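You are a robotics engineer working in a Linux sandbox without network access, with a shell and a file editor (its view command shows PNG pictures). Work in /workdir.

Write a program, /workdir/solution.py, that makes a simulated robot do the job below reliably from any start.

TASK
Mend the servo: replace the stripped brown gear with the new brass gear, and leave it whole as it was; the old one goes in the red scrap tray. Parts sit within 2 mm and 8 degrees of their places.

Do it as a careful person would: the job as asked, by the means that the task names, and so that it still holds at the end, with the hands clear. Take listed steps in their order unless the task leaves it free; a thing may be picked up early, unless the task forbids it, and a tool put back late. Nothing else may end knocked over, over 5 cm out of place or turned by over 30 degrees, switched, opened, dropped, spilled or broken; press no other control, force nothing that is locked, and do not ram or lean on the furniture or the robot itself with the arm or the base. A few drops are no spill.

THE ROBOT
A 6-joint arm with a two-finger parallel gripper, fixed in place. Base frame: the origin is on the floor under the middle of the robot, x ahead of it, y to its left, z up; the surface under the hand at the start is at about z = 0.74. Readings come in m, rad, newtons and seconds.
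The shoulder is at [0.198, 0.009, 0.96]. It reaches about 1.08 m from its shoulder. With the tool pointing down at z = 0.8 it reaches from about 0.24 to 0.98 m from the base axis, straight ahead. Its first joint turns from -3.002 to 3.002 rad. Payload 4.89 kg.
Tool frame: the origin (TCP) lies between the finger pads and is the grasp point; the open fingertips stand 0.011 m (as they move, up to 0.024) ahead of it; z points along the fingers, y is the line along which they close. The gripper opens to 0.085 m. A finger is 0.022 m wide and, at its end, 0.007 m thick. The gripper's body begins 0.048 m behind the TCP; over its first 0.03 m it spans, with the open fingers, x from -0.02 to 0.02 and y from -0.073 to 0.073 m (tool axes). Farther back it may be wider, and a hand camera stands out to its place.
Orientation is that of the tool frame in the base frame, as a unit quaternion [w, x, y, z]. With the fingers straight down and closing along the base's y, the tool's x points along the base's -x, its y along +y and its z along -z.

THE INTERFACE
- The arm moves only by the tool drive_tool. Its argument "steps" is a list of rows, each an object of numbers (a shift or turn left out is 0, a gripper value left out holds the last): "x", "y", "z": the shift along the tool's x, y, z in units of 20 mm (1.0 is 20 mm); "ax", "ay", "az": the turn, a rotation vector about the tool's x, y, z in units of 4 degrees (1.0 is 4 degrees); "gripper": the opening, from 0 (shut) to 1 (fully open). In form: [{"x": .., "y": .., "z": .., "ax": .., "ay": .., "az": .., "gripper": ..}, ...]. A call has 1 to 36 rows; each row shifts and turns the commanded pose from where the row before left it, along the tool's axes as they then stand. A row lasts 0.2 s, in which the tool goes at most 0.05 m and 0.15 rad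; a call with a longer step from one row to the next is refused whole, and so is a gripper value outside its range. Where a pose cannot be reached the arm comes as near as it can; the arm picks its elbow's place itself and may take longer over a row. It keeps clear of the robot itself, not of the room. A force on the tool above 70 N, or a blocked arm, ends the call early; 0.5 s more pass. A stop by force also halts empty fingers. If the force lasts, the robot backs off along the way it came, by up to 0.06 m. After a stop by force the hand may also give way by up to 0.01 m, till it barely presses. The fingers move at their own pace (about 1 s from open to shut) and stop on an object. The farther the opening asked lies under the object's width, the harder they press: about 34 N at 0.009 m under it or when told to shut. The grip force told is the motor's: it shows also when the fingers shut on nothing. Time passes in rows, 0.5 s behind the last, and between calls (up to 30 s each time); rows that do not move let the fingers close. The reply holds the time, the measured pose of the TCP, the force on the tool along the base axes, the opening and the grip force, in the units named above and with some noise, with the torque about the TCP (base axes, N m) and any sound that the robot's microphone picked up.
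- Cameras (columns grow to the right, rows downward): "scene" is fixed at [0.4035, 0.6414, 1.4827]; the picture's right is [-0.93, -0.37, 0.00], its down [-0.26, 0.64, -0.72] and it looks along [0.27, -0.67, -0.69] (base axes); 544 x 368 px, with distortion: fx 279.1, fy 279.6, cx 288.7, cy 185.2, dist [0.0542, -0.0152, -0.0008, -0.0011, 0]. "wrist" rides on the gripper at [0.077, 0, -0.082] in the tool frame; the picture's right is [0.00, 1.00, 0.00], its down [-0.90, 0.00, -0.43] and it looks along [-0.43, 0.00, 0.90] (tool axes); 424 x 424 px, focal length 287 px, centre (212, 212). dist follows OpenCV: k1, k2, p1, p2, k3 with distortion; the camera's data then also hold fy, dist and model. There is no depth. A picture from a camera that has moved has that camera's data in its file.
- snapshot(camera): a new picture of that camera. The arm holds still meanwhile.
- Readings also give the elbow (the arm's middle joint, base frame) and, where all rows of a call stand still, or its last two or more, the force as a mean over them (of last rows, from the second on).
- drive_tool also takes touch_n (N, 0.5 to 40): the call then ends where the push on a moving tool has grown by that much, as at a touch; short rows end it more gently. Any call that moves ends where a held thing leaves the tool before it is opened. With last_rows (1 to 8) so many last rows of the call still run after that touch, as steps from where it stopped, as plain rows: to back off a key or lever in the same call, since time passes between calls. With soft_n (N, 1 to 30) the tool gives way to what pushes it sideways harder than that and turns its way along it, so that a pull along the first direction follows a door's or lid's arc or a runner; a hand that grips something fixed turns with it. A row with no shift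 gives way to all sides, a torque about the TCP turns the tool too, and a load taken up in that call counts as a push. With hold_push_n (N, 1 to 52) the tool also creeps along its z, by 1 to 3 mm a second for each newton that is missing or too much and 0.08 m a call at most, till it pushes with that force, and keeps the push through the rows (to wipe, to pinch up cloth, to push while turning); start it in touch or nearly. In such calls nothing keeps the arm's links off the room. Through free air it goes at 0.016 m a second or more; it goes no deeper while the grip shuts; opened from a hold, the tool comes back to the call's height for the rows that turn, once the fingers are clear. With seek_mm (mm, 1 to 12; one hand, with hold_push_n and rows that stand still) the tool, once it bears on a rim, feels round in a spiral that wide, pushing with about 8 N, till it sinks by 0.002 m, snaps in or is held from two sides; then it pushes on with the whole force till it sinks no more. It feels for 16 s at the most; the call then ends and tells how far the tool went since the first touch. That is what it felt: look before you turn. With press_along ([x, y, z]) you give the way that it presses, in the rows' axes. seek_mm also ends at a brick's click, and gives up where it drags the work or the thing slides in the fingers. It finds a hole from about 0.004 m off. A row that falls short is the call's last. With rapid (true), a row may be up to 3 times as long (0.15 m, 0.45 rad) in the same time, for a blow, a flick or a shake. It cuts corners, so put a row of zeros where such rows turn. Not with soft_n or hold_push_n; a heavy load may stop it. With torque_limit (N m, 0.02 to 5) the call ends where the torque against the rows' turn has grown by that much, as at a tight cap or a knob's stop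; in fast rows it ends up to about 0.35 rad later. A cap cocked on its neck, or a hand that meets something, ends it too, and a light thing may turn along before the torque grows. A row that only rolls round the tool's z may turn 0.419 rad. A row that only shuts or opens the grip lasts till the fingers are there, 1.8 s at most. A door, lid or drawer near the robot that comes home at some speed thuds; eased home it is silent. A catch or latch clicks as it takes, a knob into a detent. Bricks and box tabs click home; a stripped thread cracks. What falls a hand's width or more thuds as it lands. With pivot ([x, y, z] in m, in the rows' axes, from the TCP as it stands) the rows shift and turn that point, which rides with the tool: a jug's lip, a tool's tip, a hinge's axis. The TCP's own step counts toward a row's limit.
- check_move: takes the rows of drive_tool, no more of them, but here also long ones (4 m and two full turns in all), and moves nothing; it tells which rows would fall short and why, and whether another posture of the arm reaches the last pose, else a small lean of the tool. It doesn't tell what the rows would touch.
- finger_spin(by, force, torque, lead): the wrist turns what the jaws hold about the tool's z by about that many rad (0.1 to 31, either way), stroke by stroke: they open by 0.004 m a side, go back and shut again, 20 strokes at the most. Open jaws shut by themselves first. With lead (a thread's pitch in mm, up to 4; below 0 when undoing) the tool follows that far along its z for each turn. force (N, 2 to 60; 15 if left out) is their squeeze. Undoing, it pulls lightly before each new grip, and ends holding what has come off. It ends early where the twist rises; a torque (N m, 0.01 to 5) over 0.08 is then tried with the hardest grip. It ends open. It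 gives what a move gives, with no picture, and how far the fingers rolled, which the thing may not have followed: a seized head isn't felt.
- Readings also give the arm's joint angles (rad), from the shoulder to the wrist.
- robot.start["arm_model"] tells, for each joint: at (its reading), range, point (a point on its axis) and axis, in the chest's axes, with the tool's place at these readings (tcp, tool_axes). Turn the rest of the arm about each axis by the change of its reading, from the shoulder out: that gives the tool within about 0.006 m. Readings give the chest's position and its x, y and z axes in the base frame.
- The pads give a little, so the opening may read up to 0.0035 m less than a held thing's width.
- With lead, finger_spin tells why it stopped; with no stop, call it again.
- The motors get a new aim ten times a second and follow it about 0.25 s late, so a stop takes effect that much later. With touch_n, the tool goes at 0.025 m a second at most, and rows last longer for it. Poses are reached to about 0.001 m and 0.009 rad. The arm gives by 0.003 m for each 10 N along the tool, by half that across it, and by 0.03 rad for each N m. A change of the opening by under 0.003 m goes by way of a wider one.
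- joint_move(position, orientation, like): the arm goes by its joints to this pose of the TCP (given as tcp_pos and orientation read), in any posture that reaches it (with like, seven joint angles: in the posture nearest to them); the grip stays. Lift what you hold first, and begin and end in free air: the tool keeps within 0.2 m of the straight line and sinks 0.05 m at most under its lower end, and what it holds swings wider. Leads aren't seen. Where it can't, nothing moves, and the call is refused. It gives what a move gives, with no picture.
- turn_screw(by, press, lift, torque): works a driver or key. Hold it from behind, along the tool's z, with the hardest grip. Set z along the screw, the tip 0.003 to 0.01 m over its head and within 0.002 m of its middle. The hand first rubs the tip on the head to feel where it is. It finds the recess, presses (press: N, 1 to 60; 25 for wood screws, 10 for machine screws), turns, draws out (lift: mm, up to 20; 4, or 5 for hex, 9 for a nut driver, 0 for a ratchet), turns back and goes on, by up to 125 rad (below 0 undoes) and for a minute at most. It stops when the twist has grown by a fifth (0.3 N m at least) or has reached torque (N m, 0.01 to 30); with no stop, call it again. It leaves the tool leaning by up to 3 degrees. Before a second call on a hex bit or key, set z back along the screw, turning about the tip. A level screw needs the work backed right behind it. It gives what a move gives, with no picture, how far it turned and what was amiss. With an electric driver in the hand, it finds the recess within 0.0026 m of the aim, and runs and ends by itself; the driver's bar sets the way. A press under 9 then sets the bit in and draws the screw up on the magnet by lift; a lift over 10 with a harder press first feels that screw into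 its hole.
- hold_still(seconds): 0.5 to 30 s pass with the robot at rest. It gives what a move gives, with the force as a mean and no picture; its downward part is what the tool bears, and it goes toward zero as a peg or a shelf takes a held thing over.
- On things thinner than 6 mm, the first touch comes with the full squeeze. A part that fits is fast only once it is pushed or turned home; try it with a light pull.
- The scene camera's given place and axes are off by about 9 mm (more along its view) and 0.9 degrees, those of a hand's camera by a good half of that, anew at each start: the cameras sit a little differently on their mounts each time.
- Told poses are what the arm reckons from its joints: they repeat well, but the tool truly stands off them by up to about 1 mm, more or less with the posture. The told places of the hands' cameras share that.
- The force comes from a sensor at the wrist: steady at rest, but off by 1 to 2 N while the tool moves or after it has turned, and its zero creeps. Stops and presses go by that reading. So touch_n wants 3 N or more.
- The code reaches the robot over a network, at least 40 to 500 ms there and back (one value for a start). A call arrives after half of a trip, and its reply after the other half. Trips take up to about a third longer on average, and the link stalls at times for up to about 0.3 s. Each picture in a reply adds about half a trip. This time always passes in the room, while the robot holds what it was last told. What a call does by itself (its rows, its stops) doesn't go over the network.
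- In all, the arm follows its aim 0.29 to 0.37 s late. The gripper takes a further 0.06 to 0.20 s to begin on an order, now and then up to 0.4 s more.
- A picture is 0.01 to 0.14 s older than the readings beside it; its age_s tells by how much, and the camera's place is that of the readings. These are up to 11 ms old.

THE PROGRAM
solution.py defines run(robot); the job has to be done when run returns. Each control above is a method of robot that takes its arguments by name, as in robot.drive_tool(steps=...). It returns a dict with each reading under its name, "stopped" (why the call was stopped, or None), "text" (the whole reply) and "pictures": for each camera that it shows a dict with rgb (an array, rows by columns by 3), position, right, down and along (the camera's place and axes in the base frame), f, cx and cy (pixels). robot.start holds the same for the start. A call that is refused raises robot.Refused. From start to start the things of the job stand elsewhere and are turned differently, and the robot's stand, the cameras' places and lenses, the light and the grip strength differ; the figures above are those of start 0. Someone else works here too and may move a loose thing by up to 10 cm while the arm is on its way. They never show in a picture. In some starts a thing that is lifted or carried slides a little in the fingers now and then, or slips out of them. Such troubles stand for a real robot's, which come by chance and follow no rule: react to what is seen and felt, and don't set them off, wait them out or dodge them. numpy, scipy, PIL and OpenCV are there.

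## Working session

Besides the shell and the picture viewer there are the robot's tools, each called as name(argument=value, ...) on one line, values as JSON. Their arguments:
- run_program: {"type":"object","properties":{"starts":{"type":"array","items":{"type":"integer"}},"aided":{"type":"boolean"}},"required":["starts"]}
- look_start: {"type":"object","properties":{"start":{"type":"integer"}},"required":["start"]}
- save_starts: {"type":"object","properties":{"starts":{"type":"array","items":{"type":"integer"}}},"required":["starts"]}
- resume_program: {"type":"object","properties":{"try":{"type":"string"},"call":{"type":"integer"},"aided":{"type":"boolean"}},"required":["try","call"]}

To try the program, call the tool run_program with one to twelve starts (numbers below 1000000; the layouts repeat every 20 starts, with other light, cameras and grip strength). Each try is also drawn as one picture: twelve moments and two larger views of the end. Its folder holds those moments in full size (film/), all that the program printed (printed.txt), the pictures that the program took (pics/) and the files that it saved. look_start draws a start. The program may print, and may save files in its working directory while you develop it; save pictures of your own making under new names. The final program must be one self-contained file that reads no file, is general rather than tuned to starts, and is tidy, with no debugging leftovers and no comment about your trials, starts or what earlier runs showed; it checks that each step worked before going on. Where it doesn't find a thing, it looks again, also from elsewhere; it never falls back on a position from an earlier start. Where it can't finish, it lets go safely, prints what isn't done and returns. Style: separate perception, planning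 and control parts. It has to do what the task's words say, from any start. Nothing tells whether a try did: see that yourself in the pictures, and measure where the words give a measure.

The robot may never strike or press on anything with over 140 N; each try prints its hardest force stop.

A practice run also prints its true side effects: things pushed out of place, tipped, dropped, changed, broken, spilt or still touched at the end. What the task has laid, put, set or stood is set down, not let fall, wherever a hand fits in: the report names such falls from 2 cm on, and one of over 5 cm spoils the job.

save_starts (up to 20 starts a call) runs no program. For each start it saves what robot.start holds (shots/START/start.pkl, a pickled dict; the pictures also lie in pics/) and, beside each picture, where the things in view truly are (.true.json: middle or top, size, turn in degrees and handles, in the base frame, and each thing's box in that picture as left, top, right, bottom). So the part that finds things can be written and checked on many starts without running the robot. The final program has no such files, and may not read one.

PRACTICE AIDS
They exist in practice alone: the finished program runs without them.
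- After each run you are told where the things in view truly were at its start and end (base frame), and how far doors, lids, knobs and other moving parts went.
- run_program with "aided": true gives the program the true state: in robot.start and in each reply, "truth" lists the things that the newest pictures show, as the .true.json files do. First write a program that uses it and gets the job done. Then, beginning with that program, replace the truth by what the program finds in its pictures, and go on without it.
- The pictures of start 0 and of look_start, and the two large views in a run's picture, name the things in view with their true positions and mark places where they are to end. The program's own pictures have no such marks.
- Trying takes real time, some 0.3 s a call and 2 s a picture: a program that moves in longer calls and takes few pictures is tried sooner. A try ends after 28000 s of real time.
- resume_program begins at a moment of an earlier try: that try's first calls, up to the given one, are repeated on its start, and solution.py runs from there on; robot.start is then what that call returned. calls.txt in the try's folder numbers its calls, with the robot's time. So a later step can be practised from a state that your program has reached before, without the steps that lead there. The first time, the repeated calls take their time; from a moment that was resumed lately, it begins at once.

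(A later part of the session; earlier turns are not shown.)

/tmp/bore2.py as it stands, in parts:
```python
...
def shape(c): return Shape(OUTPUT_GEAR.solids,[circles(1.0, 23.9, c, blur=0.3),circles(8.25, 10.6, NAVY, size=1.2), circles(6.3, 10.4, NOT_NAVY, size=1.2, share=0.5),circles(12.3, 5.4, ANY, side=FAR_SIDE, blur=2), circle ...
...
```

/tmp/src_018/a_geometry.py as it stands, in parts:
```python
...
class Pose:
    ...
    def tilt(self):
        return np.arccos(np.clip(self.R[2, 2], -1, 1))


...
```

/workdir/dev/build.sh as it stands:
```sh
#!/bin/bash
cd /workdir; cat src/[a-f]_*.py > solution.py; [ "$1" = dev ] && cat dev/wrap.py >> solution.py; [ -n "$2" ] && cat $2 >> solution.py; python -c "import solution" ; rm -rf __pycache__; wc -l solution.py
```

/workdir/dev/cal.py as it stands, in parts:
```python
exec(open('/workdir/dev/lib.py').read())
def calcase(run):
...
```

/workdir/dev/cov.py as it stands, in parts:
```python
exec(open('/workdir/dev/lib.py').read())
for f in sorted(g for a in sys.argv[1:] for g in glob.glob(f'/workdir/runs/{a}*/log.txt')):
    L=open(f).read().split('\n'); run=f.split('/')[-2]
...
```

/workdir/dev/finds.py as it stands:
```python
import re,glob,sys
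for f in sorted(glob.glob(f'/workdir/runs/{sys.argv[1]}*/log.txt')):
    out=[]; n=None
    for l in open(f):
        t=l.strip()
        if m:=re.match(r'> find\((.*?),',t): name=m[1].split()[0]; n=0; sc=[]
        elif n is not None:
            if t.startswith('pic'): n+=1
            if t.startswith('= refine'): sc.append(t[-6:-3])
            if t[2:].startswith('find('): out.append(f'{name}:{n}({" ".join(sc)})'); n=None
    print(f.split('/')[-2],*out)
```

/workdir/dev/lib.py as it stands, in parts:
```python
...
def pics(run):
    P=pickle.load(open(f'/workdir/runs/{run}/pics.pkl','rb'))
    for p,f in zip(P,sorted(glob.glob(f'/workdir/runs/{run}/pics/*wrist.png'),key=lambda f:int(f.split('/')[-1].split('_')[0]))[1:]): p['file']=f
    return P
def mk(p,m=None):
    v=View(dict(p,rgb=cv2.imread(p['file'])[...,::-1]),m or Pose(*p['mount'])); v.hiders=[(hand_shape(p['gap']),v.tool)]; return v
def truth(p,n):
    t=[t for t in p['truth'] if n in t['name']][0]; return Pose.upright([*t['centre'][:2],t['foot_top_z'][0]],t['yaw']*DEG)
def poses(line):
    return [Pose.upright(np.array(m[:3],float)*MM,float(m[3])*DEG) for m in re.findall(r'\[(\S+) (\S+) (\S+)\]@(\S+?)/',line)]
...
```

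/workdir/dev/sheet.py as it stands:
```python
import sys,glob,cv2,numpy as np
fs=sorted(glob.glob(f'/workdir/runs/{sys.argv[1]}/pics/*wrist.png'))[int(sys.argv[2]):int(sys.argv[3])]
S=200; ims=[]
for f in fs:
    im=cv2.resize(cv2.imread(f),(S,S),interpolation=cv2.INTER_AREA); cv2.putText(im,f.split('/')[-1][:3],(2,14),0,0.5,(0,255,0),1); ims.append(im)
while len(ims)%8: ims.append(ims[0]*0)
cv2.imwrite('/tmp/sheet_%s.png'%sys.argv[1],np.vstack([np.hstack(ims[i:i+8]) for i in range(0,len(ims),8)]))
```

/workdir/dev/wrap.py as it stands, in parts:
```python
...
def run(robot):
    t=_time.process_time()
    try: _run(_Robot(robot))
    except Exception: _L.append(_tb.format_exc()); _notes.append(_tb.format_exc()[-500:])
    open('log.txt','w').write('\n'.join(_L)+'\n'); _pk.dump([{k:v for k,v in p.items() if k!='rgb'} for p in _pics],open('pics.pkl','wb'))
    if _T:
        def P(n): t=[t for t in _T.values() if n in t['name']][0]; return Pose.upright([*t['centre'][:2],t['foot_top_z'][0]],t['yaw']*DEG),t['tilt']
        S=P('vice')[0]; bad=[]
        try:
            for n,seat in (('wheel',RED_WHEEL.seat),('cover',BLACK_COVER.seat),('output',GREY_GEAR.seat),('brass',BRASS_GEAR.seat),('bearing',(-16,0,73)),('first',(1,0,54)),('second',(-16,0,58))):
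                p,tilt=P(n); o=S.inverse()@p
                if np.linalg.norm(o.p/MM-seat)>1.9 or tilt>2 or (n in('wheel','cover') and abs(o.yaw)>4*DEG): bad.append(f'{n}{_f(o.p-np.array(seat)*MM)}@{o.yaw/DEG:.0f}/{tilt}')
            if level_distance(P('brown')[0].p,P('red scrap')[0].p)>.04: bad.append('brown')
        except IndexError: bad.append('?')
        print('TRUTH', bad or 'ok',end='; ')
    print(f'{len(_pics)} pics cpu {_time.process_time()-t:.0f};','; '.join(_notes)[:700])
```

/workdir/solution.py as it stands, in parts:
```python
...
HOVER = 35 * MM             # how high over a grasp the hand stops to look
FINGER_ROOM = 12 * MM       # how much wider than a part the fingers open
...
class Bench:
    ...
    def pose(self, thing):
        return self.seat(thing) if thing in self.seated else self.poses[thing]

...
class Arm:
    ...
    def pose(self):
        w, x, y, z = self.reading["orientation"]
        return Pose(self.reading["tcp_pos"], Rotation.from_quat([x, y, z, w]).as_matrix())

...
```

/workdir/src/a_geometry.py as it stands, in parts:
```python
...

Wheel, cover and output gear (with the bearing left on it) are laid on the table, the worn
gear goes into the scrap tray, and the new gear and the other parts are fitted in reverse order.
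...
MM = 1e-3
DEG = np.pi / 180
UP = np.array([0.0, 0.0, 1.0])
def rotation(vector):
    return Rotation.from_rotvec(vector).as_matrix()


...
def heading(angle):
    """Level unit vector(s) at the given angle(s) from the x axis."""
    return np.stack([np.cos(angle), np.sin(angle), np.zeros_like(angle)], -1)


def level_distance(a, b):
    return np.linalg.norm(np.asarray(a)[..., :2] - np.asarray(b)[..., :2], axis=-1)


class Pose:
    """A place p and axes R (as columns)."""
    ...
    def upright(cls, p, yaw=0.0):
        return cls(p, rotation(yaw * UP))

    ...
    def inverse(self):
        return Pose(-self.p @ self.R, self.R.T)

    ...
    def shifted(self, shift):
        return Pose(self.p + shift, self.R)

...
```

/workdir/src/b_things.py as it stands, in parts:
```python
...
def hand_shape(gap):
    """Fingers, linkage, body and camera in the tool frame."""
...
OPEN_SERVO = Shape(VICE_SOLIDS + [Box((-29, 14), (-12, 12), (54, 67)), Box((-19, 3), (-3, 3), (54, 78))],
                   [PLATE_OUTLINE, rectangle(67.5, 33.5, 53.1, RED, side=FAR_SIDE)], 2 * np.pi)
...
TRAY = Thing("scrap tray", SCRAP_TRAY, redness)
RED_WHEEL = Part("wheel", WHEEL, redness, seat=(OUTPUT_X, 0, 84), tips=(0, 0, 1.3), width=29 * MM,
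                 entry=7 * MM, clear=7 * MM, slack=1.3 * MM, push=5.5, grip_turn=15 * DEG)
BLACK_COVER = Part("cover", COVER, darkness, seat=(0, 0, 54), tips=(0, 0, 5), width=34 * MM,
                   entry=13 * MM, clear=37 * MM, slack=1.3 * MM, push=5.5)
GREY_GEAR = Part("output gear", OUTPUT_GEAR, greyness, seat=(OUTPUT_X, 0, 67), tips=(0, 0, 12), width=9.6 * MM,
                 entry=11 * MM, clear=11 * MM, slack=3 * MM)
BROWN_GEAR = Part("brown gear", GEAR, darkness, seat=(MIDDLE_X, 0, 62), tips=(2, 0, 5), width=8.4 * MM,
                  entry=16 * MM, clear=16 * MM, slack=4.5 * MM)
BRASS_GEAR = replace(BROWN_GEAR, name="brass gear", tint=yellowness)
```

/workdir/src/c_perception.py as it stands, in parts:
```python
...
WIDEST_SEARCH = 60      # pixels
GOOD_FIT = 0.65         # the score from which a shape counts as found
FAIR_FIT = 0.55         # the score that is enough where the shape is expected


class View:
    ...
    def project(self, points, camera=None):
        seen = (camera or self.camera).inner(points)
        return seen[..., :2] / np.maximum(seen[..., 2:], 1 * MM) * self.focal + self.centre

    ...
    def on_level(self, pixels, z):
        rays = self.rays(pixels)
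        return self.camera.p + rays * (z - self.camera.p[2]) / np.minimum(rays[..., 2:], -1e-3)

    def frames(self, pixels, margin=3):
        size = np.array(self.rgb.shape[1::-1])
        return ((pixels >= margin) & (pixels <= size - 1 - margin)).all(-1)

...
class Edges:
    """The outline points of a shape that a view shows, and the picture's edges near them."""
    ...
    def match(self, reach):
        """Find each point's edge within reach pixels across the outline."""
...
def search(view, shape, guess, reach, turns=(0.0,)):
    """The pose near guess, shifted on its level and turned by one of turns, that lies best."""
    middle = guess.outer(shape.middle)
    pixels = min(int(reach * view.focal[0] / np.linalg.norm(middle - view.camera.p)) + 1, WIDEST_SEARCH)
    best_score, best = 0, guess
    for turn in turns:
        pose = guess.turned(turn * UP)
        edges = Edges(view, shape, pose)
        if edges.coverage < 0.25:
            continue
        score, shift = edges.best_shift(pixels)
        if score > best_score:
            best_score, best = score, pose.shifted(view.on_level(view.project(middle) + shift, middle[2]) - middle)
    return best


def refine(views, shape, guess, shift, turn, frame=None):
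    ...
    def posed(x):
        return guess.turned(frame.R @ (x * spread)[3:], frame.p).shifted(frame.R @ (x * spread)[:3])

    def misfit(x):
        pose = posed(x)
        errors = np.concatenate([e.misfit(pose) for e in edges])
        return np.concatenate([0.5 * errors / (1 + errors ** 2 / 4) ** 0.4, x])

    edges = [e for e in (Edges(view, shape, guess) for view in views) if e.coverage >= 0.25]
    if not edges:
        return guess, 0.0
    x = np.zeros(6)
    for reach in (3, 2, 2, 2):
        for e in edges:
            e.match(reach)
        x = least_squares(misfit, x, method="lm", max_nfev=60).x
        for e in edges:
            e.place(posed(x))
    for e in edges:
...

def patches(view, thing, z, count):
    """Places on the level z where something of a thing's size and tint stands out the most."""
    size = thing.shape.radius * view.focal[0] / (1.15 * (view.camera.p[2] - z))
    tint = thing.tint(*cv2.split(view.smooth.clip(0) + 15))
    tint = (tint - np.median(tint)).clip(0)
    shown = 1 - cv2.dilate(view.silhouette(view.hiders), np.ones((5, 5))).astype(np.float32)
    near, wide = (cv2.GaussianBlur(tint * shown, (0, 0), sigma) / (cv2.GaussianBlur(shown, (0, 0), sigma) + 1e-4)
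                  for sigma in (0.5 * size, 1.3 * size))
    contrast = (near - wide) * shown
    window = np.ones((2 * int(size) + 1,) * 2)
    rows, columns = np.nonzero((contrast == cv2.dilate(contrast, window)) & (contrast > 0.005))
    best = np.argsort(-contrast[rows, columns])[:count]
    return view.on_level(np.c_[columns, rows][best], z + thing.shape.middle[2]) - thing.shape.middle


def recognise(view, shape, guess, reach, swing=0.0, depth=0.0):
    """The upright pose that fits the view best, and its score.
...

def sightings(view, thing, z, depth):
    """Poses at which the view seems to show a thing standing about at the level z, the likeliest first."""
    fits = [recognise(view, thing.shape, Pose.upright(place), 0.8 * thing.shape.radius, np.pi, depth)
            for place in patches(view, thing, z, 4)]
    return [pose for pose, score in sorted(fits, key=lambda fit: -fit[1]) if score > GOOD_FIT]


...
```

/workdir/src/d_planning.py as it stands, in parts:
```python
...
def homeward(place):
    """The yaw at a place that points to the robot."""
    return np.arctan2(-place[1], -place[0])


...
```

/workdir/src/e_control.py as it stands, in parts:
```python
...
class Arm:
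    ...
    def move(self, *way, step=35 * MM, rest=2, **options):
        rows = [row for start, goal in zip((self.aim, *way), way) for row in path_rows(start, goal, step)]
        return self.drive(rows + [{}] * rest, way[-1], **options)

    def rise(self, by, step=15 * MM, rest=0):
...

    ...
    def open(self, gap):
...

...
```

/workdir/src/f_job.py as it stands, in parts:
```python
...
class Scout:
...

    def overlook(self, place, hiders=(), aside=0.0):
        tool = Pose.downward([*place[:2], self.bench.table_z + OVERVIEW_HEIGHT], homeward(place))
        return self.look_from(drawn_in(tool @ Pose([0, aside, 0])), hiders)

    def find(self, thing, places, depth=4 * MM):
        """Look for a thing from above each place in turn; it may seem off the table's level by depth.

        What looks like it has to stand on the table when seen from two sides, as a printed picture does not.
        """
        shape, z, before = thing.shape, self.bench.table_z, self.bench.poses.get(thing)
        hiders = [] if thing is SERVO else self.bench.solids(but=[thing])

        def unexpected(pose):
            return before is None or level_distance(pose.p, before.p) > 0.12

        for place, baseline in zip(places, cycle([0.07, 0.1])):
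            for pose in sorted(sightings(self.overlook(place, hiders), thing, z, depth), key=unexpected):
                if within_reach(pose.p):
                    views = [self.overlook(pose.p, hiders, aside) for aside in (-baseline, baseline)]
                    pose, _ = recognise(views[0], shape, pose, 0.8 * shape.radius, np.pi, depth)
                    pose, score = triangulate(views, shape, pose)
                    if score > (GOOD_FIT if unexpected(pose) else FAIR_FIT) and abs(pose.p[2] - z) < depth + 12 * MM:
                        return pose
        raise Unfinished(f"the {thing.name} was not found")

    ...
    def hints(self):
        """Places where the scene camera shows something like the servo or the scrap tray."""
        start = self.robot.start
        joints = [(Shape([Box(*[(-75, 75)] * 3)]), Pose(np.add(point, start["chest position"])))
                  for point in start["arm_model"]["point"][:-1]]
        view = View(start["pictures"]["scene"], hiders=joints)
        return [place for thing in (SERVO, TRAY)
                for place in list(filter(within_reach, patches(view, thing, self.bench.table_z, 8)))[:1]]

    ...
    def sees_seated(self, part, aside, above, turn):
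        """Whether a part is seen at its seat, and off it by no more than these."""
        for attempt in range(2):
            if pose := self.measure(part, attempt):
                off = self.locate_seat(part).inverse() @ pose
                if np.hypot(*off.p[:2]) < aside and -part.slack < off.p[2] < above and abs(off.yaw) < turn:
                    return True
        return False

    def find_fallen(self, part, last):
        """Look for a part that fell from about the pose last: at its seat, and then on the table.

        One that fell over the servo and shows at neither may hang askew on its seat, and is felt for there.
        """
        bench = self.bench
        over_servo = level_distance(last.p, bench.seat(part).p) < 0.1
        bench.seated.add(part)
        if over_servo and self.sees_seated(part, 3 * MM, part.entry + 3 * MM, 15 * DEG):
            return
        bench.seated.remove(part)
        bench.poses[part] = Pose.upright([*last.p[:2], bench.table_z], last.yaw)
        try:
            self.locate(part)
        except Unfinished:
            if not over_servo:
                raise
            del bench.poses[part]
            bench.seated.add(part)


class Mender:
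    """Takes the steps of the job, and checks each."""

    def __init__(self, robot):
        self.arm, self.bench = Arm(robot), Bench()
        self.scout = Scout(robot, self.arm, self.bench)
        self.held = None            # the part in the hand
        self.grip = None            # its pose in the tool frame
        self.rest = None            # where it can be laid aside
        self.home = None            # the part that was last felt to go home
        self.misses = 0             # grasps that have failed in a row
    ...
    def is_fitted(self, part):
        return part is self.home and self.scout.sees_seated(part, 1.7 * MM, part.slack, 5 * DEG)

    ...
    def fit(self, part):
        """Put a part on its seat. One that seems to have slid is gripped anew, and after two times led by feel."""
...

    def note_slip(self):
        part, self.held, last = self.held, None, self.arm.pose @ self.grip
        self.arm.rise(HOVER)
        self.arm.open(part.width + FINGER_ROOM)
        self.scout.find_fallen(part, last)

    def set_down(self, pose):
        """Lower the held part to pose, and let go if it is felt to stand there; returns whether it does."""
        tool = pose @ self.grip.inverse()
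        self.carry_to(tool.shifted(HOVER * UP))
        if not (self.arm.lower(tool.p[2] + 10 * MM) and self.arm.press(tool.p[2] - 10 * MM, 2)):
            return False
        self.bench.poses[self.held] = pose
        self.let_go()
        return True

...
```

```bash
cd /workdir && cat dev/lib.py | cut -c1-200 | head -40; cat > dev/rank.py <<'E'
exec(open('/workdir/dev/lib.py').read())
from collections import defaultdict as dd
from multiprocessing import Pool
N={RED_WHEEL:'wheel',BLACK_COVER:'cover',GREY_GEAR:'output',BROWN_GEAR:'brown',BRASS_GEAR:'brass',TRAY:'red scrap'}
def one(r):
    out=[]; rng=np.random.default_rng(0)
    for n,p in enumerate(pics(r)):
        if not p['mount'][0].any() or p['tag']!='overlook': continue
        T={}; tilt={}
        for t in N:
            try: T[t]=truth(p,N[t]); tilt[t]=[x for x in p['truth'] if N[t] in x['name']][0]['tilt']
            except IndexError: pass
        v=None
        for t in T:
            if T[t].p[2]>0.742 or tilt[t]>2 or t is TRAY: continue
            if t is not GREY_GEAR and t is not BROWN_GEAR and rng.random()>.25: continue
            v=v or mk(p); v.hiders=v.hiders[:1]+[(OPEN_SERVO,truth(p,'vice'))]+[(o.shape,T[o]) for o in T if o is not t]
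            if not v.frames(v.project(T[t].p),25) or Edges(v,t.shape,T[t]).coverage<.8: continue
            P=patches(v,t,0.74,200); d=level_distance(P,T[t].p); hit=d<t.shape.radius
            before=T[t].p+0.09*heading(rng.uniform(0,6.3)); near=level_distance(P,before)<0.13
            out.append((t.name,np.argmax(hit) if hit.any() else 99,np.argmax(hit[near]) if hit.any() else 99,recognise(v,t.shape,Pose.upright(P[np.argmax(hit)]),.8*t.shape.radius,np.pi,4*MM)[1] if hit.any() else 0,r,n))
    return out
R=[r[5:] for a in sys.argv[1:] for r in sorted(glob.glob(f'runs/{a}*'))]
with Pool(8) as pool: O=sum(pool.map(one,R),[])
for k in sorted({o[0] for o in O}):
    a=np.array([o[1:4] for o in O if o[0]==k]); print(k,len(a),'top4 all %.2f near %.2f none %.2f'%((a[:,0]<4).mean(),(a[:,1]<4).mean(),(a[:,0]==99).mean()),'score>.65 %.2f'%(a[:,2]>.65).mean(),np.percentile(a[:,2],[2,10,50]).round(2))
print([(o[1],o[2],round(o[3],2),o[4],o[5]) for o in O if o[0]=='output gear' and (o[2]>3 or o[3]<.65)][:25])
E
nproc; time python dev/rank.py 027 028 037 042 | sed 's/np.int64//g; s/np.float64//g'
```

```text
import glob,pickle,time,re,sys,json
exec(''.join(open(f).read() for f in sorted(glob.glob('/workdir/src/[a-f]_*.py'))))
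np.set_printoptions(precision=2,suppress=True,linewidth=170)
def pics(run):
    P=pickle.load(open(f'/workdir/runs/{run}/pics.pkl','rb'))
    for p,f in zip(P,sorted(glob.glob(f'/workdir/runs/{run}/pics/*wrist.png'),key=lambda f:int(f.split('/')[-1].split('_')[0]))[1:]): p['file']=f
    return P
def mk(p,m=None):
    v=View(dict(p,rgb=cv2.imread(p['file'])[...,::-1]),m or Pose(*p['mount'])); v.hiders=[(hand_shape(p['gap']),v.tool)]; return v
def truth(p,n):
    t=[t for t in p['truth'] if n in t['name']][0]; return Pose.upright([*t['centre'][:2],t['foot_top_z'][0]],t['yaw']*DEG)
def poses(line):
    return [Pose.upright(np.array(m[:3],float)*MM,float(m[3])*DEG) for m in re.findall(r'\[(\S+) (\S+) (\S+)\]@(\S+?)/',line)]
def crop(v,point,r=60,sc=3,marks=()):
    c=v.project(np.array(point)); M=np.array([[sc,0,sc*(r-c[0])],[0,sc,sc*(r-c[1])]],float)
    im=cv2.warpAffine(v.rgb[...,::-1].astype(np.uint8),M,(int(2*r*sc),)*2,flags=cv2.INTER_CUBIC)
    for sh,po in marks:
        for q in Edges(v,sh,po).pixels: cv2.circle(im,tuple(np.round(M@[*q,1]).astype(int).tolist()),1,(0,255,0),-1)
    return im
def mont(ims,c):
    ims=list(ims)
    while len(ims)%c: ims.append(ims[0]*0)
    cv2.imwrite('/workdir/dev/v.png',np.vstack([np.hstack(ims[j:j+c]) for j in range(0,len(ims),c)]))
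2multiprocessing.pool.RemoteTraceback: 
"""
Traceback (most recent call last):
  File "/workdir/dev/rank.py", line 17, in one
    v=v or mk(p); v.hiders=v.hiders[:1]+[(OPEN_SERVO,truth(p,'vice'))]+[(o.shape,T[o]) for o in T if o is not t]
           ~~^^^
  File "<string>", line 9, in mk
AttributeError: 'View' object has no attribute 'tool'
"""

The above exception was the direct cause of the following exception:

Traceback (most recent call last):
  File "/workdir/dev/rank.py", line 24, in <module>
    with Pool(8) as pool: O=sum(pool.map(one,R),[])
                                ~~~~~~~~^^^^^^^
AttributeError: 'View' object has no attribute 'tool'

real	0m0.593s
user	0m0.733s
sys	0m0.155s
```

```bash
cd /workdir && grep -n -A2 "^CAMERA_MOUNT" dev/final_v2.py; grep -n "self.tool" dev/final_v2.py
```

```text
189:CAMERA_MOUNT = Pose([0.077, 0, -0.0815], rotation([0, -25.5 * DEG, 0]) @ rotation(90 * DEG * UP))
190-
191-
```

```bash
cd /workdir && python - <<'E'
p='dev/lib.py'; s=open(p).read()
s=s.replace("v.hiders=[(hand_shape(p['gap']),v.tool)]","v.tool=v.told@Pose([0.077,0,-0.0815],rotation([0,-25.5*DEG,0])@rotation(90*DEG*UP)).inverse(); v.hiders=[(hand_shape(p['gap']),v.tool)]")
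open(p,'w').write(s)
E
sed -i 's/Pool(8)/Pool(2)/' dev/rank.py; time OMP_NUM_THREADS=1 python dev/rank.py 027 028 037 042 | sed 's/np.int64//g; s/np.float64//g'
```

```text
brass gear 62 top4 all 0.97 near 0.97 none 0.03 score>.65 0.95 [0.13 0.76 0.91]
brown gear 28 top4 all 0.32 near 1.00 none 0.00 score>.65 1.00 [0.89 0.93 0.98]
cover 60 top4 all 1.00 near 1.00 none 0.00 score>.65 1.00 [0.78 0.82 0.98]
output gear 92 top4 all 0.28 near 0.95 none 0.00 score>.65 0.90 [0.55 0.71 0.87]
wheel 39 top4 all 0.90 near 1.00 none 0.00 score>.65 1.00 [0.81 0.82 0.89]
[((18), (0), 0.55, '042_start2', 41), ((21), (2), 0.57, '042_start2', 43), ((34), (9), 0.71, '042_start2', 45), ((16), (0), 0.52, '042_start2', 47), ((13), (2), 0.61, '042_start2', 49), ((34), (8), 0.71, '042_start2', 50), ((20), (7), 0.65, '042_start2', 57), ((23), (4), 0.49, '042_start2', 65), ((15), (6), 0.56, '042_start2', 67), ((14), (0), 0.58, '042_start2', 68), ((4), (0), 0.63, '042_start8', 45)]
real	0m35.445s
user	1m4.819s
sys	0m1.078s
```

```bash
cd /workdir && python - <<'E'
import re,glob,numpy as np
from collections import defaultdict
D=defaultdict(list)
for f in glob.glob('runs/02[789]_*/log.txt')+glob.glob('runs/037_*/log.txt'):
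    L=[l.strip() for l in open(f)]; m=s=None
    for l in L:
        if l.startswith('> is_fitted'): m=s=None
        if x:=re.match(r'= measure\(.*-> \[(\S+) (\S+) (\S+)\]',l): m=float(x[3])
        if x:=re.match(r'= locate_seat\(.*-> \[(\S+) (\S+) (\S+)\]',l): s=float(x[3])
        if (x:=re.match(r'= is_fitted\((.*)\) -> True',l)) and m and s: D[x[1]].append(m-s)
for k,v in D.items(): print(k,len(v),np.percentile(v,[0,5,50,95,100]).round(1))
E
python - <<'E'
def edit(p,*pairs):
    s=open(p).read()
    for a,b in pairs:
        assert s.count(a)==1,a
        s=s.replace(a,b)
    open(p,'w').write(s)
edit('/workdir/src/c_perception.py',
('''    edges = [e for e in (Edges(view, shape, guess) for view in views) if e.coverage >= 0.25]
    if not edges:
''','''    edges = [Edges(view, shape, guess) for view in views]
    if min(e.coverage for e in edges) < LEAST_COVERAGE:
'''),
('edges.coverage < 0.25','edges.coverage < LEAST_COVERAGE'),
('''GOOD_FIT = 0.65 ''','''LEAST_COVERAGE = 0.25   # the share of a shape's outlines that a view has to show
GOOD_FIT = 0.65 '''),
('''shape is expected
''','''shape is expected
NEARBY = 0.12           # how far from its last place a thing is expected
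'''),
('''def patches(view, thing, z, count):
    """Places on the level z where something of a thing's size and tint stands out the most."""''',
'''def patches(view, thing, z):
    """Places on the level z where something of a thing's size and tint stands out, the clearest first."""'''),
('''    best = np.argsort(-contrast[rows, columns])[:count]
    return view.on_level(np.c_[columns, rows][best],''','''    order = np.argsort(-contrast[rows, columns])
    return view.on_level(np.c_[columns, rows][order],'''),
('''def sightings(view, thing, z, depth):
    """Poses at which the view seems to show a thing standing about at the level z, the likeliest first."""
    fits = [recognise(view, thing.shape, Pose.upright(place), 0.8 * thing.shape.radius, np.pi, depth)
            for place in patches(view, thing, z, 4)]
    return [pose for pose, score in sorted(fits, key=lambda fit: -fit[1]) if score > GOOD_FIT]
''','''def sightings(view, thing, z, depth, before):
    """Poses at which the view seems to show a thing standing about at the level z, the likeliest first.

    If it stood somewhere before, each ring round that place has its own candidates: far clutter may stand out more.
    """
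    places = patches(view, thing, z)
    rings = np.digitize(level_distance(places, before.p), [NEARBY, 2 * NEARBY]) if before else np.zeros(len(places))
    fits = [recognise(view, thing.shape, Pose.upright(place), 0.8 * thing.shape.radius, np.pi, depth)
            for ring in range(3) for place in places[rings == ring][:4]]
    return [pose for pose, score in sorted(fits, key=lambda fit: -fit[1]) if score > GOOD_FIT]
'''))
edit('/workdir/src/f_job.py',
('level_distance(pose.p, before.p) > 0.12','level_distance(pose.p, before.p) > NEARBY'),
('thing, z, depth), key=unexpected)','thing, z, depth, before), key=unexpected)'),
('patches(view, thing, self.bench.table_z, 8)))','patches(view, thing, self.bench.table_z)[:8]))'),
('-part.slack < off.p[2] < above','-2 * MM < off.p[2] < above'))
E
dev/build.sh; awk 'length>120' solution.py
```

```text
brass gear 35 [0.4 1.7 2.5 3.2 3.6]
output gear 35 [-0.6 -0.3  0.3  0.7  0.8]
cover 35 [-0.7 -0.5 -0.   0.4  0.6]
wheel 34 [-0.7 -0.4 -0.1  0.7  1.2]
1241 solution.py
```

```bash
cd /workdir && cat > /tmp/x_full.py <<'E'

# whole job; each part is let go once over the servo and noticed further on, and each laid part's place is falsified once
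_rng=np.random.default_rng()
_pick=Mender.pick; _first=set()
def _pick2(self,part):
    b,arm=self.bench,self.arm; seated=part in b.seated
    new=(part,seated) not in _first; _first.add((part,seated))
    if new and not seated:
        for _ in range(50):
            q=b.poses[part].shifted(_rng.uniform(.05,.1)*heading(_rng.uniform(0,6.28)))
            if all(level_distance(q.p,o.p)>.09 for t,o in b.poses.items() if t is not part) and np.hypot(*q.p[:2])<np.hypot(*b.poses[part].p[:2])+.02:
                b.poses[part]=q; _notes.append('MOVE '+part.name); break
    r=_pick(self,part)
    if r and seated and new and part is not BROWN_GEAR:
        arm.move(arm.aim.shifted(_rng.uniform(0,.015)*UP))
        arm.open(part.width+6*MM); arm.move(arm.aim.shifted(0.03*UP),arm.aim.shifted(0.03*UP+0.03*heading(homeward(arm.aim.p)))); arm.open(0); arm.holding=True
        t=[t for t in _T.values() if part.name.split()[0] in t['name']][0]
        _notes.append(f"DROP {part.name} tilt {t['tilt']}")
        arm.rise(0.001)
    return r
Mender.pick=_pick2
_STEPS=(); _WATCH=('pick','insert','lower','press','set_down')
E
dev/build.sh dev /tmp/x_full.py
python - <<'E'
exec(open('/workdir/dev/lib.py').read())
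for r in sorted(glob.glob('/workdir/runs/037*')):
    P=pics(r.split('/')[-1]); print(sorted({round((truth(p,'brass').p[2]-.74)*1000) for p in P[30:] if any('brass' in t['name'] for t in p['truth']) and .79<truth(p,'brass').p[2]<.81}),end=' ')
E
```

```text
1364 solution.py
[62] [62] [62] [62] [62] [62] [62] [62] [62] [62] [62] [62] 
```

run_program(starts=[12,13,14,15,16,17,18,19], aided=true)

```text
start 12: the program ran to its end; ended at 689 s after 395 calls; force stops 0; side effects: none; picture: runs/043_start12/film.png
truly, at the start (base frame, m): servo in its vice middle [0.661, -0.272, 0.779], turned -108.0 degrees; new brass gear middle [0.663, -0.154, 0.746], turned -43.0 degrees; black gear cover middle [0.661, -0.272, 0.808], turned -108.0 degrees; red servo wheel middle [0.666, -0.257, 0.829], turned -108.0 degrees; scrap tray top [0.776, -0.096, 0.744], turned -103.0 degrees
truly, at the end (base frame, m): servo in its vice middle [0.661, -0.272, 0.779], turned -108.0 degrees; grey output gear middle [0.666, -0.257, 0.819], turned -108.0 degrees; black gear cover middle [0.661, -0.272, 0.808], turned -108.0 degrees; red servo wheel middle [0.666, -0.257, 0.829], turned -107.0 degrees; stripped brown gear middle [0.776, -0.097, 0.75], turned -7.0 degrees; scrap tray top [0.776, -0.096, 0.744], turned -103.0 degrees; red scrap tray middle [0.776, -0.096, 0.755], turned -103.0 degrees; servo leaflet middle [0.962, -0.299, 0.873], turned -88.0 degrees
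The servo is mended and the brown gear is in the scrap tray.
TRUTH ok; 87 pics cpu 23; DROP wheel tilt 0; DROP cover tilt 0; DROP output gear tilt 0; MOVE brass gear; MOVE output gear; MOVE cover; MOVE wheel

start 13: the program ran to its end; ended at 833 s after 416 calls; force stops 0; side effects: none; picture: runs/043_start13/film.png
truly, at the start (base frame, m): servo in its vice middle [0.634, -0.299, 0.779], turned -115.0 degrees; new brass gear middle [0.553, -0.588, 0.75], turned -26.0 degrees; black gear cover middle [0.634, -0.299, 0.808], turned -115.0 degrees; red servo wheel middle [0.64, -0.285, 0.829], turned -115.0 degrees; scrap tray top [0.625, -0.132, 0.744], turned -113.0 degrees; teal junior t-shirt middle [0.616, 0.249, 0.778], its own corners (two of the hem, then the upper outer ends) [[0.609, 0.226, 0.773], [0.642, 0.247, 0.746], [0.557, 0.273, 0.745], [0.712, 0.31, 0.745]], the middle of its top edge [0.631, 0.319, 0.746], 17% lying open; white laundry tub middle [0.61, 0.26, 0.775], turned 0.0 degrees; red scrap tray middle [0.625, -0.132, 0.755], turned -113.0 degrees
truly, at the end (base frame, m): servo in its vice middle [0.634, -0.299, 0.779], turned -115.0 degrees; black gear cover middle [0.634, -0.299, 0.808], turned -114.0 degrees; red servo wheel middle [0.64, -0.285, 0.829], turned -114.0 degrees; stripped brown gear middle [0.625, -0.133, 0.75], turned -12.0 degrees; scrap tray top [0.625, -0.132, 0.744], turned -113.0 degrees; red scrap tray middle [0.625, -0.132, 0.755], turned -113.0 degrees; servo leaflet middle [0.856, -0.245, 0.873], turned -89.0 degrees
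The servo is mended and the brown gear is in the scrap tray.
TRUTH ok; 93 pics cpu 26; DROP wheel tilt 0; DROP cover tilt 0; DROP output gear tilt 0; MOVE brass gear; pick(brass gear); MOVE output gear; MOVE cover; MOVE wheel

start 14: the program ran to its end; ended at 701 s after 365 calls; force stops 0; side effects: none; picture: runs/043_start14/film.png
truly, at the start (base frame, m): servo in its vice middle [0.605, -0.206, 0.779], turned -75.0 degrees; new brass gear middle [0.579, -0.373, 0.746], turned 14.0 degrees; black gear cover middle [0.605, -0.206, 0.808], turned -75.0 degrees; red servo wheel middle [0.601, -0.19, 0.829], turned -75.0 degrees; scrap tray top [0.681, -0.043, 0.744], turned -82.0 degrees
truly, at the end (base frame, m): servo in its vice middle [0.605, -0.206, 0.779], turned -75.0 degrees; white first gear middle [0.605, -0.207, 0.798], turned -75.0 degrees; silver second gear middle [0.601, -0.19, 0.803], turned -76.0 degrees; new brass gear middle [0.618, -0.297, 0.747], turned 35.0 degrees; grey output gear middle [0.473, -0.151, 0.752], turned -76.0 degrees; ball bearing middle [0.473, -0.151, 0.748], turned -76.0 degrees; black gear cover middle [0.492, -0.231, 0.754], turned -75.0 degrees; red servo wheel middle [0.542, -0.11, 0.745], turned -75.0 degrees; stripped brown gear middle [0.682, -0.042, 0.75], turned -3.0 degrees; scrap tray top [0.681, -0.043, 0.744], turned -82.0 degrees; red scrap tray middle [0.681, -0.043, 0.755], turned -82.0 degrees; servo leaflet middle [0.903, -0.254, 0.873], turned -86.0 degrees
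Stopped: each try with the brass gear failed. Not done: fit the brass gear; fit the output gear; fit the cover; fit the wheel; see that the brown gear is still in the scrap tray.
TRUTH ['wheel[-93.0 -36.0 -84.0]@-0/0', 'cover[-5.1 -115.6 -54.0]@-0/0', 'output[-71.3 -113.3 -67.0]@-1/0', 'brass[90.4 -11.0 -67.0]@110/130', 'bearing[-71.3 -113.3 -67.0]@-1/0']; 93 pics cpu 19; DROP wheel tilt 0; DROP cover tilt 0; DROP output gear tilt 0; MOVE brass gear; stopped in row 11: the held thing left the tool; UNFIT brass gear; pick(brass gear); UNFIT brass gear; pick(brass gear); UNFIT brass gear; pick(brass gear); UNFIT brass gear; pick(brass gear); UNFIT brass gear; pick(brass gear); UNFIT brass gear

start 15: the program ran to its end; ended at 778 s after 388 calls; force stops 0; side effects: none; picture: runs/043_start15/film.png
truly, at the start (base frame, m): servo in its vice middle [0.526, -0.296, 0.779], turned -84.0 degrees; new brass gear middle [0.635, -0.374, 0.746], turned 135.0 degrees; black gear cover middle [0.526, -0.296, 0.808], turned -84.0 degrees; red servo wheel middle [0.525, -0.28, 0.829], turned -84.0 degrees; scrap tray top [0.659, -0.269, 0.744], turned -13.0 degrees; white servo tray middle [0.607, -0.533, 0.749], turned -89.0 degrees; red scrap tray middle [0.659, -0.269, 0.755], turned -13.0 degrees
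truly, at the end (base frame, m): servo in its vice middle [0.526, -0.296, 0.779], turned -84.0 degrees; grey output gear middle [0.524, -0.28, 0.819], turned -94.0 degrees; black gear cover middle [0.526, -0.296, 0.808], turned -84.0 degrees; red servo wheel middle [0.524, -0.28, 0.829], turned -84.0 degrees; stripped brown gear middle [0.659, -0.27, 0.75], turned -34.0 degrees; scrap tray top [0.659, -0.269, 0.744], turned -13.0 degrees; servo leaflet middle [0.849, -0.256, 0.873], turned -91.0 degrees; red scrap tray middle [0.659, -0.269, 0.755], turned -13.0 degrees; white servo tray middle [0.607, -0.533, 0.749], turned -89.0 degrees
The servo is mended and the brown gear is in the scrap tray.
TRUTH ok; 87 pics cpu 24; DROP wheel tilt 0; DROP cover tilt 0; DROP output gear tilt 0; MOVE brass gear; MOVE output gear; MOVE cover; MOVE wheel

start 16: the program ran to its end; ended at 843 s after 396 calls; force stops 0; side effects: none; picture: runs/043_start16/film.png
truly, at the start (base frame, m): servo in its vice middle [0.289, 0.577, 0.779], turned 1.0 degrees; new brass gear middle [0.369, 0.482, 0.746], turned -108.0 degrees; black gear cover middle [0.289, 0.577, 0.808], turned 1.0 degrees; red servo wheel middle [0.273, 0.577, 0.829], turned 1.0 degrees; scrap tray top [0.11, 0.599, 0.744], turned -35.0 degrees; red scrap tray middle [0.11, 0.599, 0.755], turned -35.0 degrees; servo leaflet middle [0.313, 0.817, 0.873], turned 1.0 degrees; teal junior t-shirt middle [-0.249, 0.566, 0.778], its own corners (two of the hem, then the upper outer ends) [[-0.226, 0.559, 0.773], [-0.247, 0.592, 0.746], [-0.273, 0.507, 0.745], [-0.309, 0.662, 0.745]], the middle of its top edge [-0.318, 0.581, 0.746], 17% lying open
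truly, at the end (base frame, m): servo in its vice middle [0.288, 0.577, 0.779], turned 1.0 degrees; black gear cover middle [0.288, 0.577, 0.808], turned 1.0 degrees; red servo wheel middle [0.272, 0.577, 0.829], turned 1.0 degrees; stripped brown gear middle [0.11, 0.599, 0.75], turned 80.0 degrees; scrap tray top [0.11, 0.599, 0.744], turned -35.0 degrees; red scrap tray middle [0.11, 0.599, 0.755], turned -35.0 degrees; servo leaflet middle [0.313, 0.817, 0.873], turned 1.0 degrees
The servo is mended and the brown gear is in the scrap tray.
TRUTH ok; 92 pics cpu 31; DROP wheel tilt 0; DROP cover tilt 0; DROP output gear tilt 0; MOVE brass gear; MOVE output gear; MOVE cover; MOVE wheel

start 17: the program ran to its end; ended at 691 s after 395 calls; force stops 0; side effects: none; picture: runs/043_start17/film.png
truly, at the start (base frame, m): servo in its vice middle [0.274, 0.509, 0.779], turned 10.0 degrees; new brass gear middle [0.511, 0.406, 0.746], turned -44.0 degrees; black gear cover middle [0.274, 0.509, 0.808], turned 10.0 degrees; red servo wheel middle [0.258, 0.506, 0.829], turned 10.0 degrees; scrap tray top [0.125, 0.629, 0.744], turned 0.0 degrees; teal junior t-shirt middle [-0.249, 0.566, 0.778], its own corners (two of the hem, then the upper outer ends) [[-0.226, 0.559, 0.773], [-0.247, 0.592, 0.746], [-0.273, 0.507, 0.745], [-0.309, 0.662, 0.745]], the middle of its top edge [-0.318, 0.581, 0.746], 17% lying open; white laundry tub middle [-0.26, 0.56, 0.775], turned 90.0 degrees; red scrap tray middle [0.125, 0.629, 0.755], turned 0.0 degrees
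truly, at the end (base frame, m): servo in its vice middle [0.273, 0.509, 0.779], turned 10.0 degrees; grey output gear middle [0.257, 0.506, 0.819], turned 10.0 degrees; black gear cover middle [0.273, 0.509, 0.808], turned 10.0 degrees; red servo wheel middle [0.258, 0.506, 0.829], turned 10.0 degrees; stripped brown gear middle [0.124, 0.629, 0.75], turned 79.0 degrees; scrap tray top [0.125, 0.63, 0.744], turned 0.0 degrees; red scrap tray middle [0.125, 0.63, 0.755], turned 0.0 degrees; servo leaflet middle [0.303, 0.808, 0.873], turned 0.0 degrees
The servo is mended and the brown gear is in the scrap tray.
TRUTH ok; 92 pics cpu 30; DROP wheel tilt 0; DROP cover tilt 0; DROP output gear tilt 0; MOVE brass gear; MOVE output gear; MOVE cover; MOVE wheel

start 18: the program ran to its end; ended at 354 s after 166 calls; force stops 0; side effects: none; picture: runs/043_start18/film.png
truly, at the start (base frame, m): servo in its vice middle [0.632, -0.257, 0.779], turned -134.0 degrees; new brass gear middle [0.605, -0.517, 0.75], turned -150.0 degrees; black gear cover middle [0.632, -0.257, 0.808], turned -134.0 degrees; red servo wheel middle [0.643, -0.246, 0.829], turned -134.0 degrees; scrap tray top [0.664, -0.046, 0.744], turned -98.0 degrees
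truly, at the end (base frame, m): servo in its vice middle [0.633, -0.257, 0.779], turned -134.0 degrees; new brass gear middle [0.605, -0.517, 0.75], turned -150.0 degrees; grey output gear middle [0.644, -0.246, 0.82], turned -134.0 degrees; black gear cover middle [0.633, -0.257, 0.808], turned -134.0 degrees; red servo wheel middle [0.637, -0.242, 0.837], turned -119.0 degrees; scrap tray top [0.664, -0.046, 0.744], turned -98.0 degrees; servo leaflet middle [0.914, -0.193, 0.873], turned -91.0 degrees; red scrap tray middle [0.664, -0.046, 0.755], turned -98.0 degrees; white servo tray middle [0.681, -0.53, 0.749], turned -88.0 degrees
Stopped: each try with the wheel failed. Not done: take off the wheel; take off the cover; take off the output gear; put the brown gear in the scrap tray; fit the brass gear; fit the output gear; fit the cover; fit the wheel; see that the brown gear is still in the scrap tray.
TRUTH ['wheel[2.4 -7.5 -6.0]@15/90', 'output[0.4 0.3 0.0]@0/4', 'brass[205.6 160.5 -58.0]@-16/0', '?']; 47 pics cpu 21; DROP wheel tilt 42; pick(wheel); pick(wheel); pick(wheel); pick(wheel); pick(wheel)

start 19: the program ran to its end; ended at 716 s after 388 calls; force stops 0; side effects: none; picture: runs/043_start19/film.png
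truly, at the start (base frame, m): servo in its vice middle [0.552, -0.391, 0.779], turned -44.0 degrees; black gear cover middle [0.552, -0.391, 0.808], turned -44.0 degrees; red servo wheel middle [0.541, -0.379, 0.829], turned -44.0 degrees; scrap tray top [0.621, -0.211, 0.744], turned -66.0 degrees; teal junior t-shirt middle [0.616, 0.149, 0.778], its own corners (two of the hem, then the upper outer ends) [[0.609, 0.126, 0.773], [0.642, 0.147, 0.746], [0.557, 0.173, 0.745], [0.712, 0.21, 0.745]], the middle of its top edge [0.631, 0.219, 0.746], 17% lying open; white laundry tub middle [0.61, 0.16, 0.775], turned 0.0 degrees; red scrap tray middle [0.621, -0.211, 0.755], turned -66.0 degrees
truly, at the end (base frame, m): servo in its vice middle [0.552, -0.39, 0.779], turned -44.0 degrees; grey output gear middle [0.54, -0.38, 0.819], turned -45.0 degrees; black gear cover middle [0.552, -0.39, 0.808], turned -44.0 degrees; red servo wheel middle [0.54, -0.379, 0.829], turned -44.0 degrees; stripped brown gear middle [0.621, -0.211, 0.75], turned -19.0 degrees; scrap tray top [0.621, -0.211, 0.744], turned -66.0 degrees; red scrap tray middle [0.621, -0.211, 0.755], turned -66.0 degrees; servo leaflet middle [0.865, -0.455, 0.873], turned -92.0 degrees
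The servo is mended and the brown gear is in the scrap tray.
TRUTH ok; 87 pics cpu 25; DROP wheel tilt 0; DROP cover tilt 0; DROP output gear tilt 0; MOVE brass gear; MOVE output gear; MOVE cover; MOVE wheel
```

```bash
cd /workdir && dev/build.sh; for s in 12 13 14 15 16 17 18 19; do echo $s $(grep "= sees_seated(.*0.0030, .*0.2618" runs/043_start$s/log.txt | sed 's/.*sees_seated(\([a-z]*\).*-> /\1:/'); done; python dev/finds.py 043; n=$(grep -n "left the tool" runs/043_start14/log.txt | head -1 | cut -d: -f1); sed -n "$((n-6)),$((n))p" runs/043_start14/log.txt | cut -c1-190; grep -B12 "= pick(brass gear) -> False" runs/043_start13/log.txt | cut -c1-170
```

```text
1241 solution.py
12 wheel:True cover:True output:True
13 wheel:True cover:True output:True
14 wheel:True cover:True output:True brass:False
15 wheel:True cover:True output:True
16 wheel:True cover:True output:True
17 wheel:True cover:True output:True
18 wheel:False
19 wheel:True cover:True output:True
043_start12 servo:3(.94) scrap:3(.97) brass:3(.96) brass:3(.96) output:3(.80) cover:3(.92) wheel:3(.86)
043_start13 servo:3(.93) scrap:3(.96) brass:3(.98) brass:3(.98) brass:3(.95) output:3(.87) cover:3(.94) wheel:3(.90)
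043_start14 servo:3(.90) scrap:3(.96) brass:3(.97) brass:3(.95) brass:5(.62) brass:3(.67) brass:3(.67) brass:3(.66) brass:3(.67) brass:3(.68)
043_start15 servo:3(.84) scrap:3(.98) brass:3(.95) brass:3(.98) output:3(.84) cover:3(.94) wheel:3(.87)
043_start16 servo:3(.89) scrap:3(.94) brass:3(.92) brass:3(.93) output:3(.82) cover:3(.91) cover:3(.92) wheel:3(.86)
043_start17 servo:3(.90) scrap:3(.97) brass:3(.89) brass:3(.91) output:3(.87) cover:3(.93) cover:3(.94) wheel:3(.91)
043_start18 servo:3(.88) scrap:3(.96) brass:3(.96) wheel:16(.06 .24 .06 .09)
043_start19 servo:3(.94) scrap:3(.94) brass:3(.93) brass:3(.96) output:3(.87) cover:3(.98) wheel:3(.89)
      444.6 n3 [581.2 -374.6 769.7]@147.5/0.0 F[-0.0 -0.1 0.4] g8.4  
    = grip(0.0084) -> True
    446.9 n7 [580.7 -374.3 789.3]@147.5/0.0 F[0.1 -0.4 -0.4] g8.4   |brass [579 -373 765]@14.0/0
  = pick(brass gear) -> True
  > sight_seat(brass gear)
    448.9 n5 [580.5 -374.1 895.4]@147.5/0.0 F[0.1 0.0 -0.7] g8.4   |brass [579 -373 872]@14.0/0
    451.9 n11 [614.6 -244.4 895.1]@104.6/0.3 F[0.2 -2.0 -1.6] g0.0 stopped in row 11: the held thing left the tool thud |brass [618 -297 747]@35.0/130
    461.6 n4 [554.9 -590.1 808.8]@133.4/0.0 F[-0.1 -0.1 -0.6] g20.0  
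    463.4 n4 [554.9 -590.1 809.1]@133.5/0.0 F[0.3 0.2 -0.7] g20.0  
    465.1 n4 [554.1 -589.4 809.4]@133.7/0.0 F[0.3 -0.6 -1.1] g20.0  
    466.8 n4 [554.9 -590.3 808.9]@133.3/0.1 F[0.0 -0.1 -0.8] g20.0  
    468.6 n4 [554.5 -589.6 808.6]@133.5/0.1 F[-0.1 0.2 -1.2] g20.0  
    = trim [1.0 0.1 -0.0] -> [0.1 0.3 -0.4] in 6
      471.7 n11t [554.5 -589.8 774.0]@133.5/0.1 F[0.1 -0.1 0.8] g20.0  
    = lower(0.7740) -> True
      473.7 n3 [554.5 -589.8 774.0]@133.5/0.1 F[0.2 -0.1 0.8] g0.0  
    = grip(0.0084) -> False
    475.4 n2 [554.5 -589.8 774.0]@133.5/0.1 F[0.1 -0.4 0.5] g20.0  
    476.9 n3 [554.5 -589.6 809.0]@133.5/0.1 F[0.2 -0.4 0.9] g20.0  
  = pick(brass gear) -> False
```

```bash
cd /workdir && python - <<'E'
import re
p='src/f_job.py'; s=open(p).read()
a=s.index('\n    def find_fallen'); b=s.index('\n\nclass Mender')
s=s[:a]+s[b:]
old=s[s.index('    def note_slip'):s.index('    def set_down')]
s=s.replace(old,'''    def note_slip(self):
        """See whether a part that has left the fingers fell on its seat; if not, it is looked for below them."""
        bench, part, last = self.bench, self.held, self.arm.pose @ self.grip
        self.held = None
        self.arm.rise(HOVER)
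        self.arm.open(part.width + FINGER_ROOM)
        bench.seated.add(part)
        if not self.scout.sees_seated(part, aside=3 * MM, above=part.entry + 3 * MM, turn=np.pi):
            bench.seated.remove(part)
            bench.poses[part] = Pose.upright([*last.p[:2], bench.table_z], last.yaw)

''')
s=s.replace('sees_seated(part, 1.7 * MM, part.slack, 5 * DEG)','sees_seated(part, aside=1.7 * MM, above=part.slack, turn=5 * DEG)')
open(p,'w').write(s)
E
dev/build.sh; awk 'length>120' solution.py; python -m pyflakes solution.py 2>&1 | head -3; diff dev/final_v3.py solution.py; cp solution.py dev/final_v4.py
```

```text
1226 solution.py
python3.13: No module named pyflakes
300a301
> LEAST_COVERAGE = 0.25   # the share of a shape's outlines that a view has to show
302a304
> NEARBY = 0.12           # how far from its last place a thing is expected
446c448
<         if edges.coverage < 0.25:
---
>         if edges.coverage < LEAST_COVERAGE:
470,471c472,473
<     edges = [e for e in (Edges(view, shape, guess) for view in views) if e.coverage >= 0.25]
<     if not edges:
---
>     edges = [Edges(view, shape, guess) for view in views]
>     if min(e.coverage for e in edges) < LEAST_COVERAGE:
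516,517c518,519
< def patches(view, thing, z, count):
<     """Places on the level z where something of a thing's size and tint stands out the most."""
---
> def patches(view, thing, z):
>     """Places on the level z where something of a thing's size and tint stands out, the clearest first."""
527,528c529,530
<     best = np.argsort(-contrast[rows, columns])[:count]
<     return view.on_level(np.c_[columns, rows][best], z + thing.shape.middle[2]) - thing.shape.middle
---
>     order = np.argsort(-contrast[rows, columns])
>     return view.on_level(np.c_[columns, rows][order], z + thing.shape.middle[2]) - thing.shape.middle
566,567c568,574
< def sightings(view, thing, z, depth):
<     """Poses at which the view seems to show a thing standing about at the level z, the likeliest first."""
---
> def sightings(view, thing, z, depth, before):
>     """Poses at which the view seems to show a thing standing about at the level z, the likeliest first.
> 
>     If it stood somewhere before, each ring round that place has its own candidates: far clutter may stand out more.
>     """
>     places = patches(view, thing, z)
>     rings = np.digitize(level_distance(places, before.p), [NEARBY, 2 * NEARBY]) if before else np.zeros(len(places))
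569c576
<             for place in patches(view, thing, z, 4)]
---
>             for ring in range(3) for place in places[rings == ring][:4]]
869c876
<             return before is None or level_distance(pose.p, before.p) > 0.12
---
>             return before is None or level_distance(pose.p, before.p) > NEARBY
872c879
<             for pose in sorted(sightings(self.overlook(place, hiders), thing, z, depth), key=unexpected):
---
>             for pose in sorted(sightings(self.overlook(place, hiders), thing, z, depth, before), key=unexpected):
894c901
<                 for place in list(filter(within_reach, patches(view, thing, self.bench.table_z, 8)))[:1]]
---
>                 for place in list(filter(within_reach, patches(view, thing, self.bench.table_z)[:8]))[:1]]
991a999,1007
>     def sees_seated(self, part, aside, above, turn):
>         """Whether a part is seen at its seat, and off it by no more than these."""
>         for attempt in range(2):
>             if pose := self.measure(part, attempt):
>                 off = self.locate_seat(part).inverse() @ pose
>                 if np.hypot(*off.p[:2]) < aside and -2 * MM < off.p[2] < above and abs(off.yaw) < turn:
>                     return True
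>         return False
> 
1046,1053c1062
<         if part is not self.home:
<             return False
<         for attempt in range(2):
<             if pose := self.scout.measure(part, attempt):
<                 off = self.scout.locate_seat(part).inverse() @ pose
<                 if np.hypot(*off.p[:2]) < 1.7 * MM and abs(off.p[2]) < part.slack and abs(off.yaw) < 5 * DEG:
<                     return True
<         return False
---
>         return part is self.home and self.scout.sees_seated(part, aside=1.7 * MM, above=part.slack, turn=5 * DEG)
1134,1139c1143,1144
<         """Take a part that has left the fingers to be right below them, until it is seen."""
<         bench, part, pose = self.bench, self.held, self.arm.pose @ self.grip
<         if level_distance(pose.p, bench.seat(part).p) < 3 * MM:
<             bench.seated.add(part)
<         else:
<             bench.poses[part] = Pose.upright([*pose.p[:2], bench.table_z], pose.yaw)
---
>         """See whether a part that has left the fingers fell on its seat; if not, it is looked for below them."""
>         bench, part, last = self.bench, self.held, self.arm.pose @ self.grip
1142a1148,1151
>         bench.seated.add(part)
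>         if not self.scout.sees_seated(part, aside=3 * MM, above=part.entry + 3 * MM, turn=np.pi):
>             bench.seated.remove(part)
>             bench.poses[part] = Pose.upright([*last.p[:2], bench.table_z], last.yaw)
```

run_program(starts=[821231])

```text
start 821231: the program ran to its end; ended at 575 s after 316 calls; force stops 0; side effects: none; picture: runs/044_start821231/film.png
truly, at the start (base frame, m): servo in its vice middle [0.534, -0.283, 0.779], turned -48.0 degrees; new brass gear middle [0.665, -0.228, 0.746], turned 177.0 degrees; grey output gear middle [0.523, -0.271, 0.819], turned -48.0 degrees; black gear cover middle [0.534, -0.283, 0.808], turned -48.0 degrees; red servo wheel middle [0.523, -0.271, 0.829], turned -48.0 degrees; scrap tray top [0.603, -0.067, 0.744], turned -84.0 degrees; red scrap tray middle [0.603, -0.067, 0.755], turned -84.0 degrees; servo leaflet middle [0.85, -0.268, 0.873], turned -93.0 degrees
truly, at the end (base frame, m): servo in its vice middle [0.534, -0.283, 0.779], turned -48.0 degrees; black gear cover middle [0.534, -0.283, 0.808], turned -48.0 degrees; red servo wheel middle [0.471, -0.197, 0.745], turned -48.0 degrees; stripped brown gear middle [0.603, -0.067, 0.75], turned -6.0 degrees; scrap tray top [0.604, -0.067, 0.744], turned -84.0 degrees; teal junior t-shirt middle [0.616, 0.3, 0.778], its own corners (two of the hem, then the upper outer ends) [[0.609, 0.276, 0.773], [0.641, 0.298, 0.746], [0.557, 0.323, 0.745], [0.711, 0.36, 0.745]], the middle of its top edge [0.631, 0.369, 0.746], 17% lying open; white laundry tub middle [0.61, 0.31, 0.775], turned 0.0 degrees; red scrap tray middle [0.604, -0.067, 0.755], turned -84.0 degrees
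Stopped: the wheel was not found. Not done: fit the wheel; see that the brown gear is still in the scrap tray.
```

```bash
cd /workdir && ls runs/044_start821231/pics/*wrist.png | wc -l; python dev/sheet.py 044_start821231 18 80
```

```text
84
```

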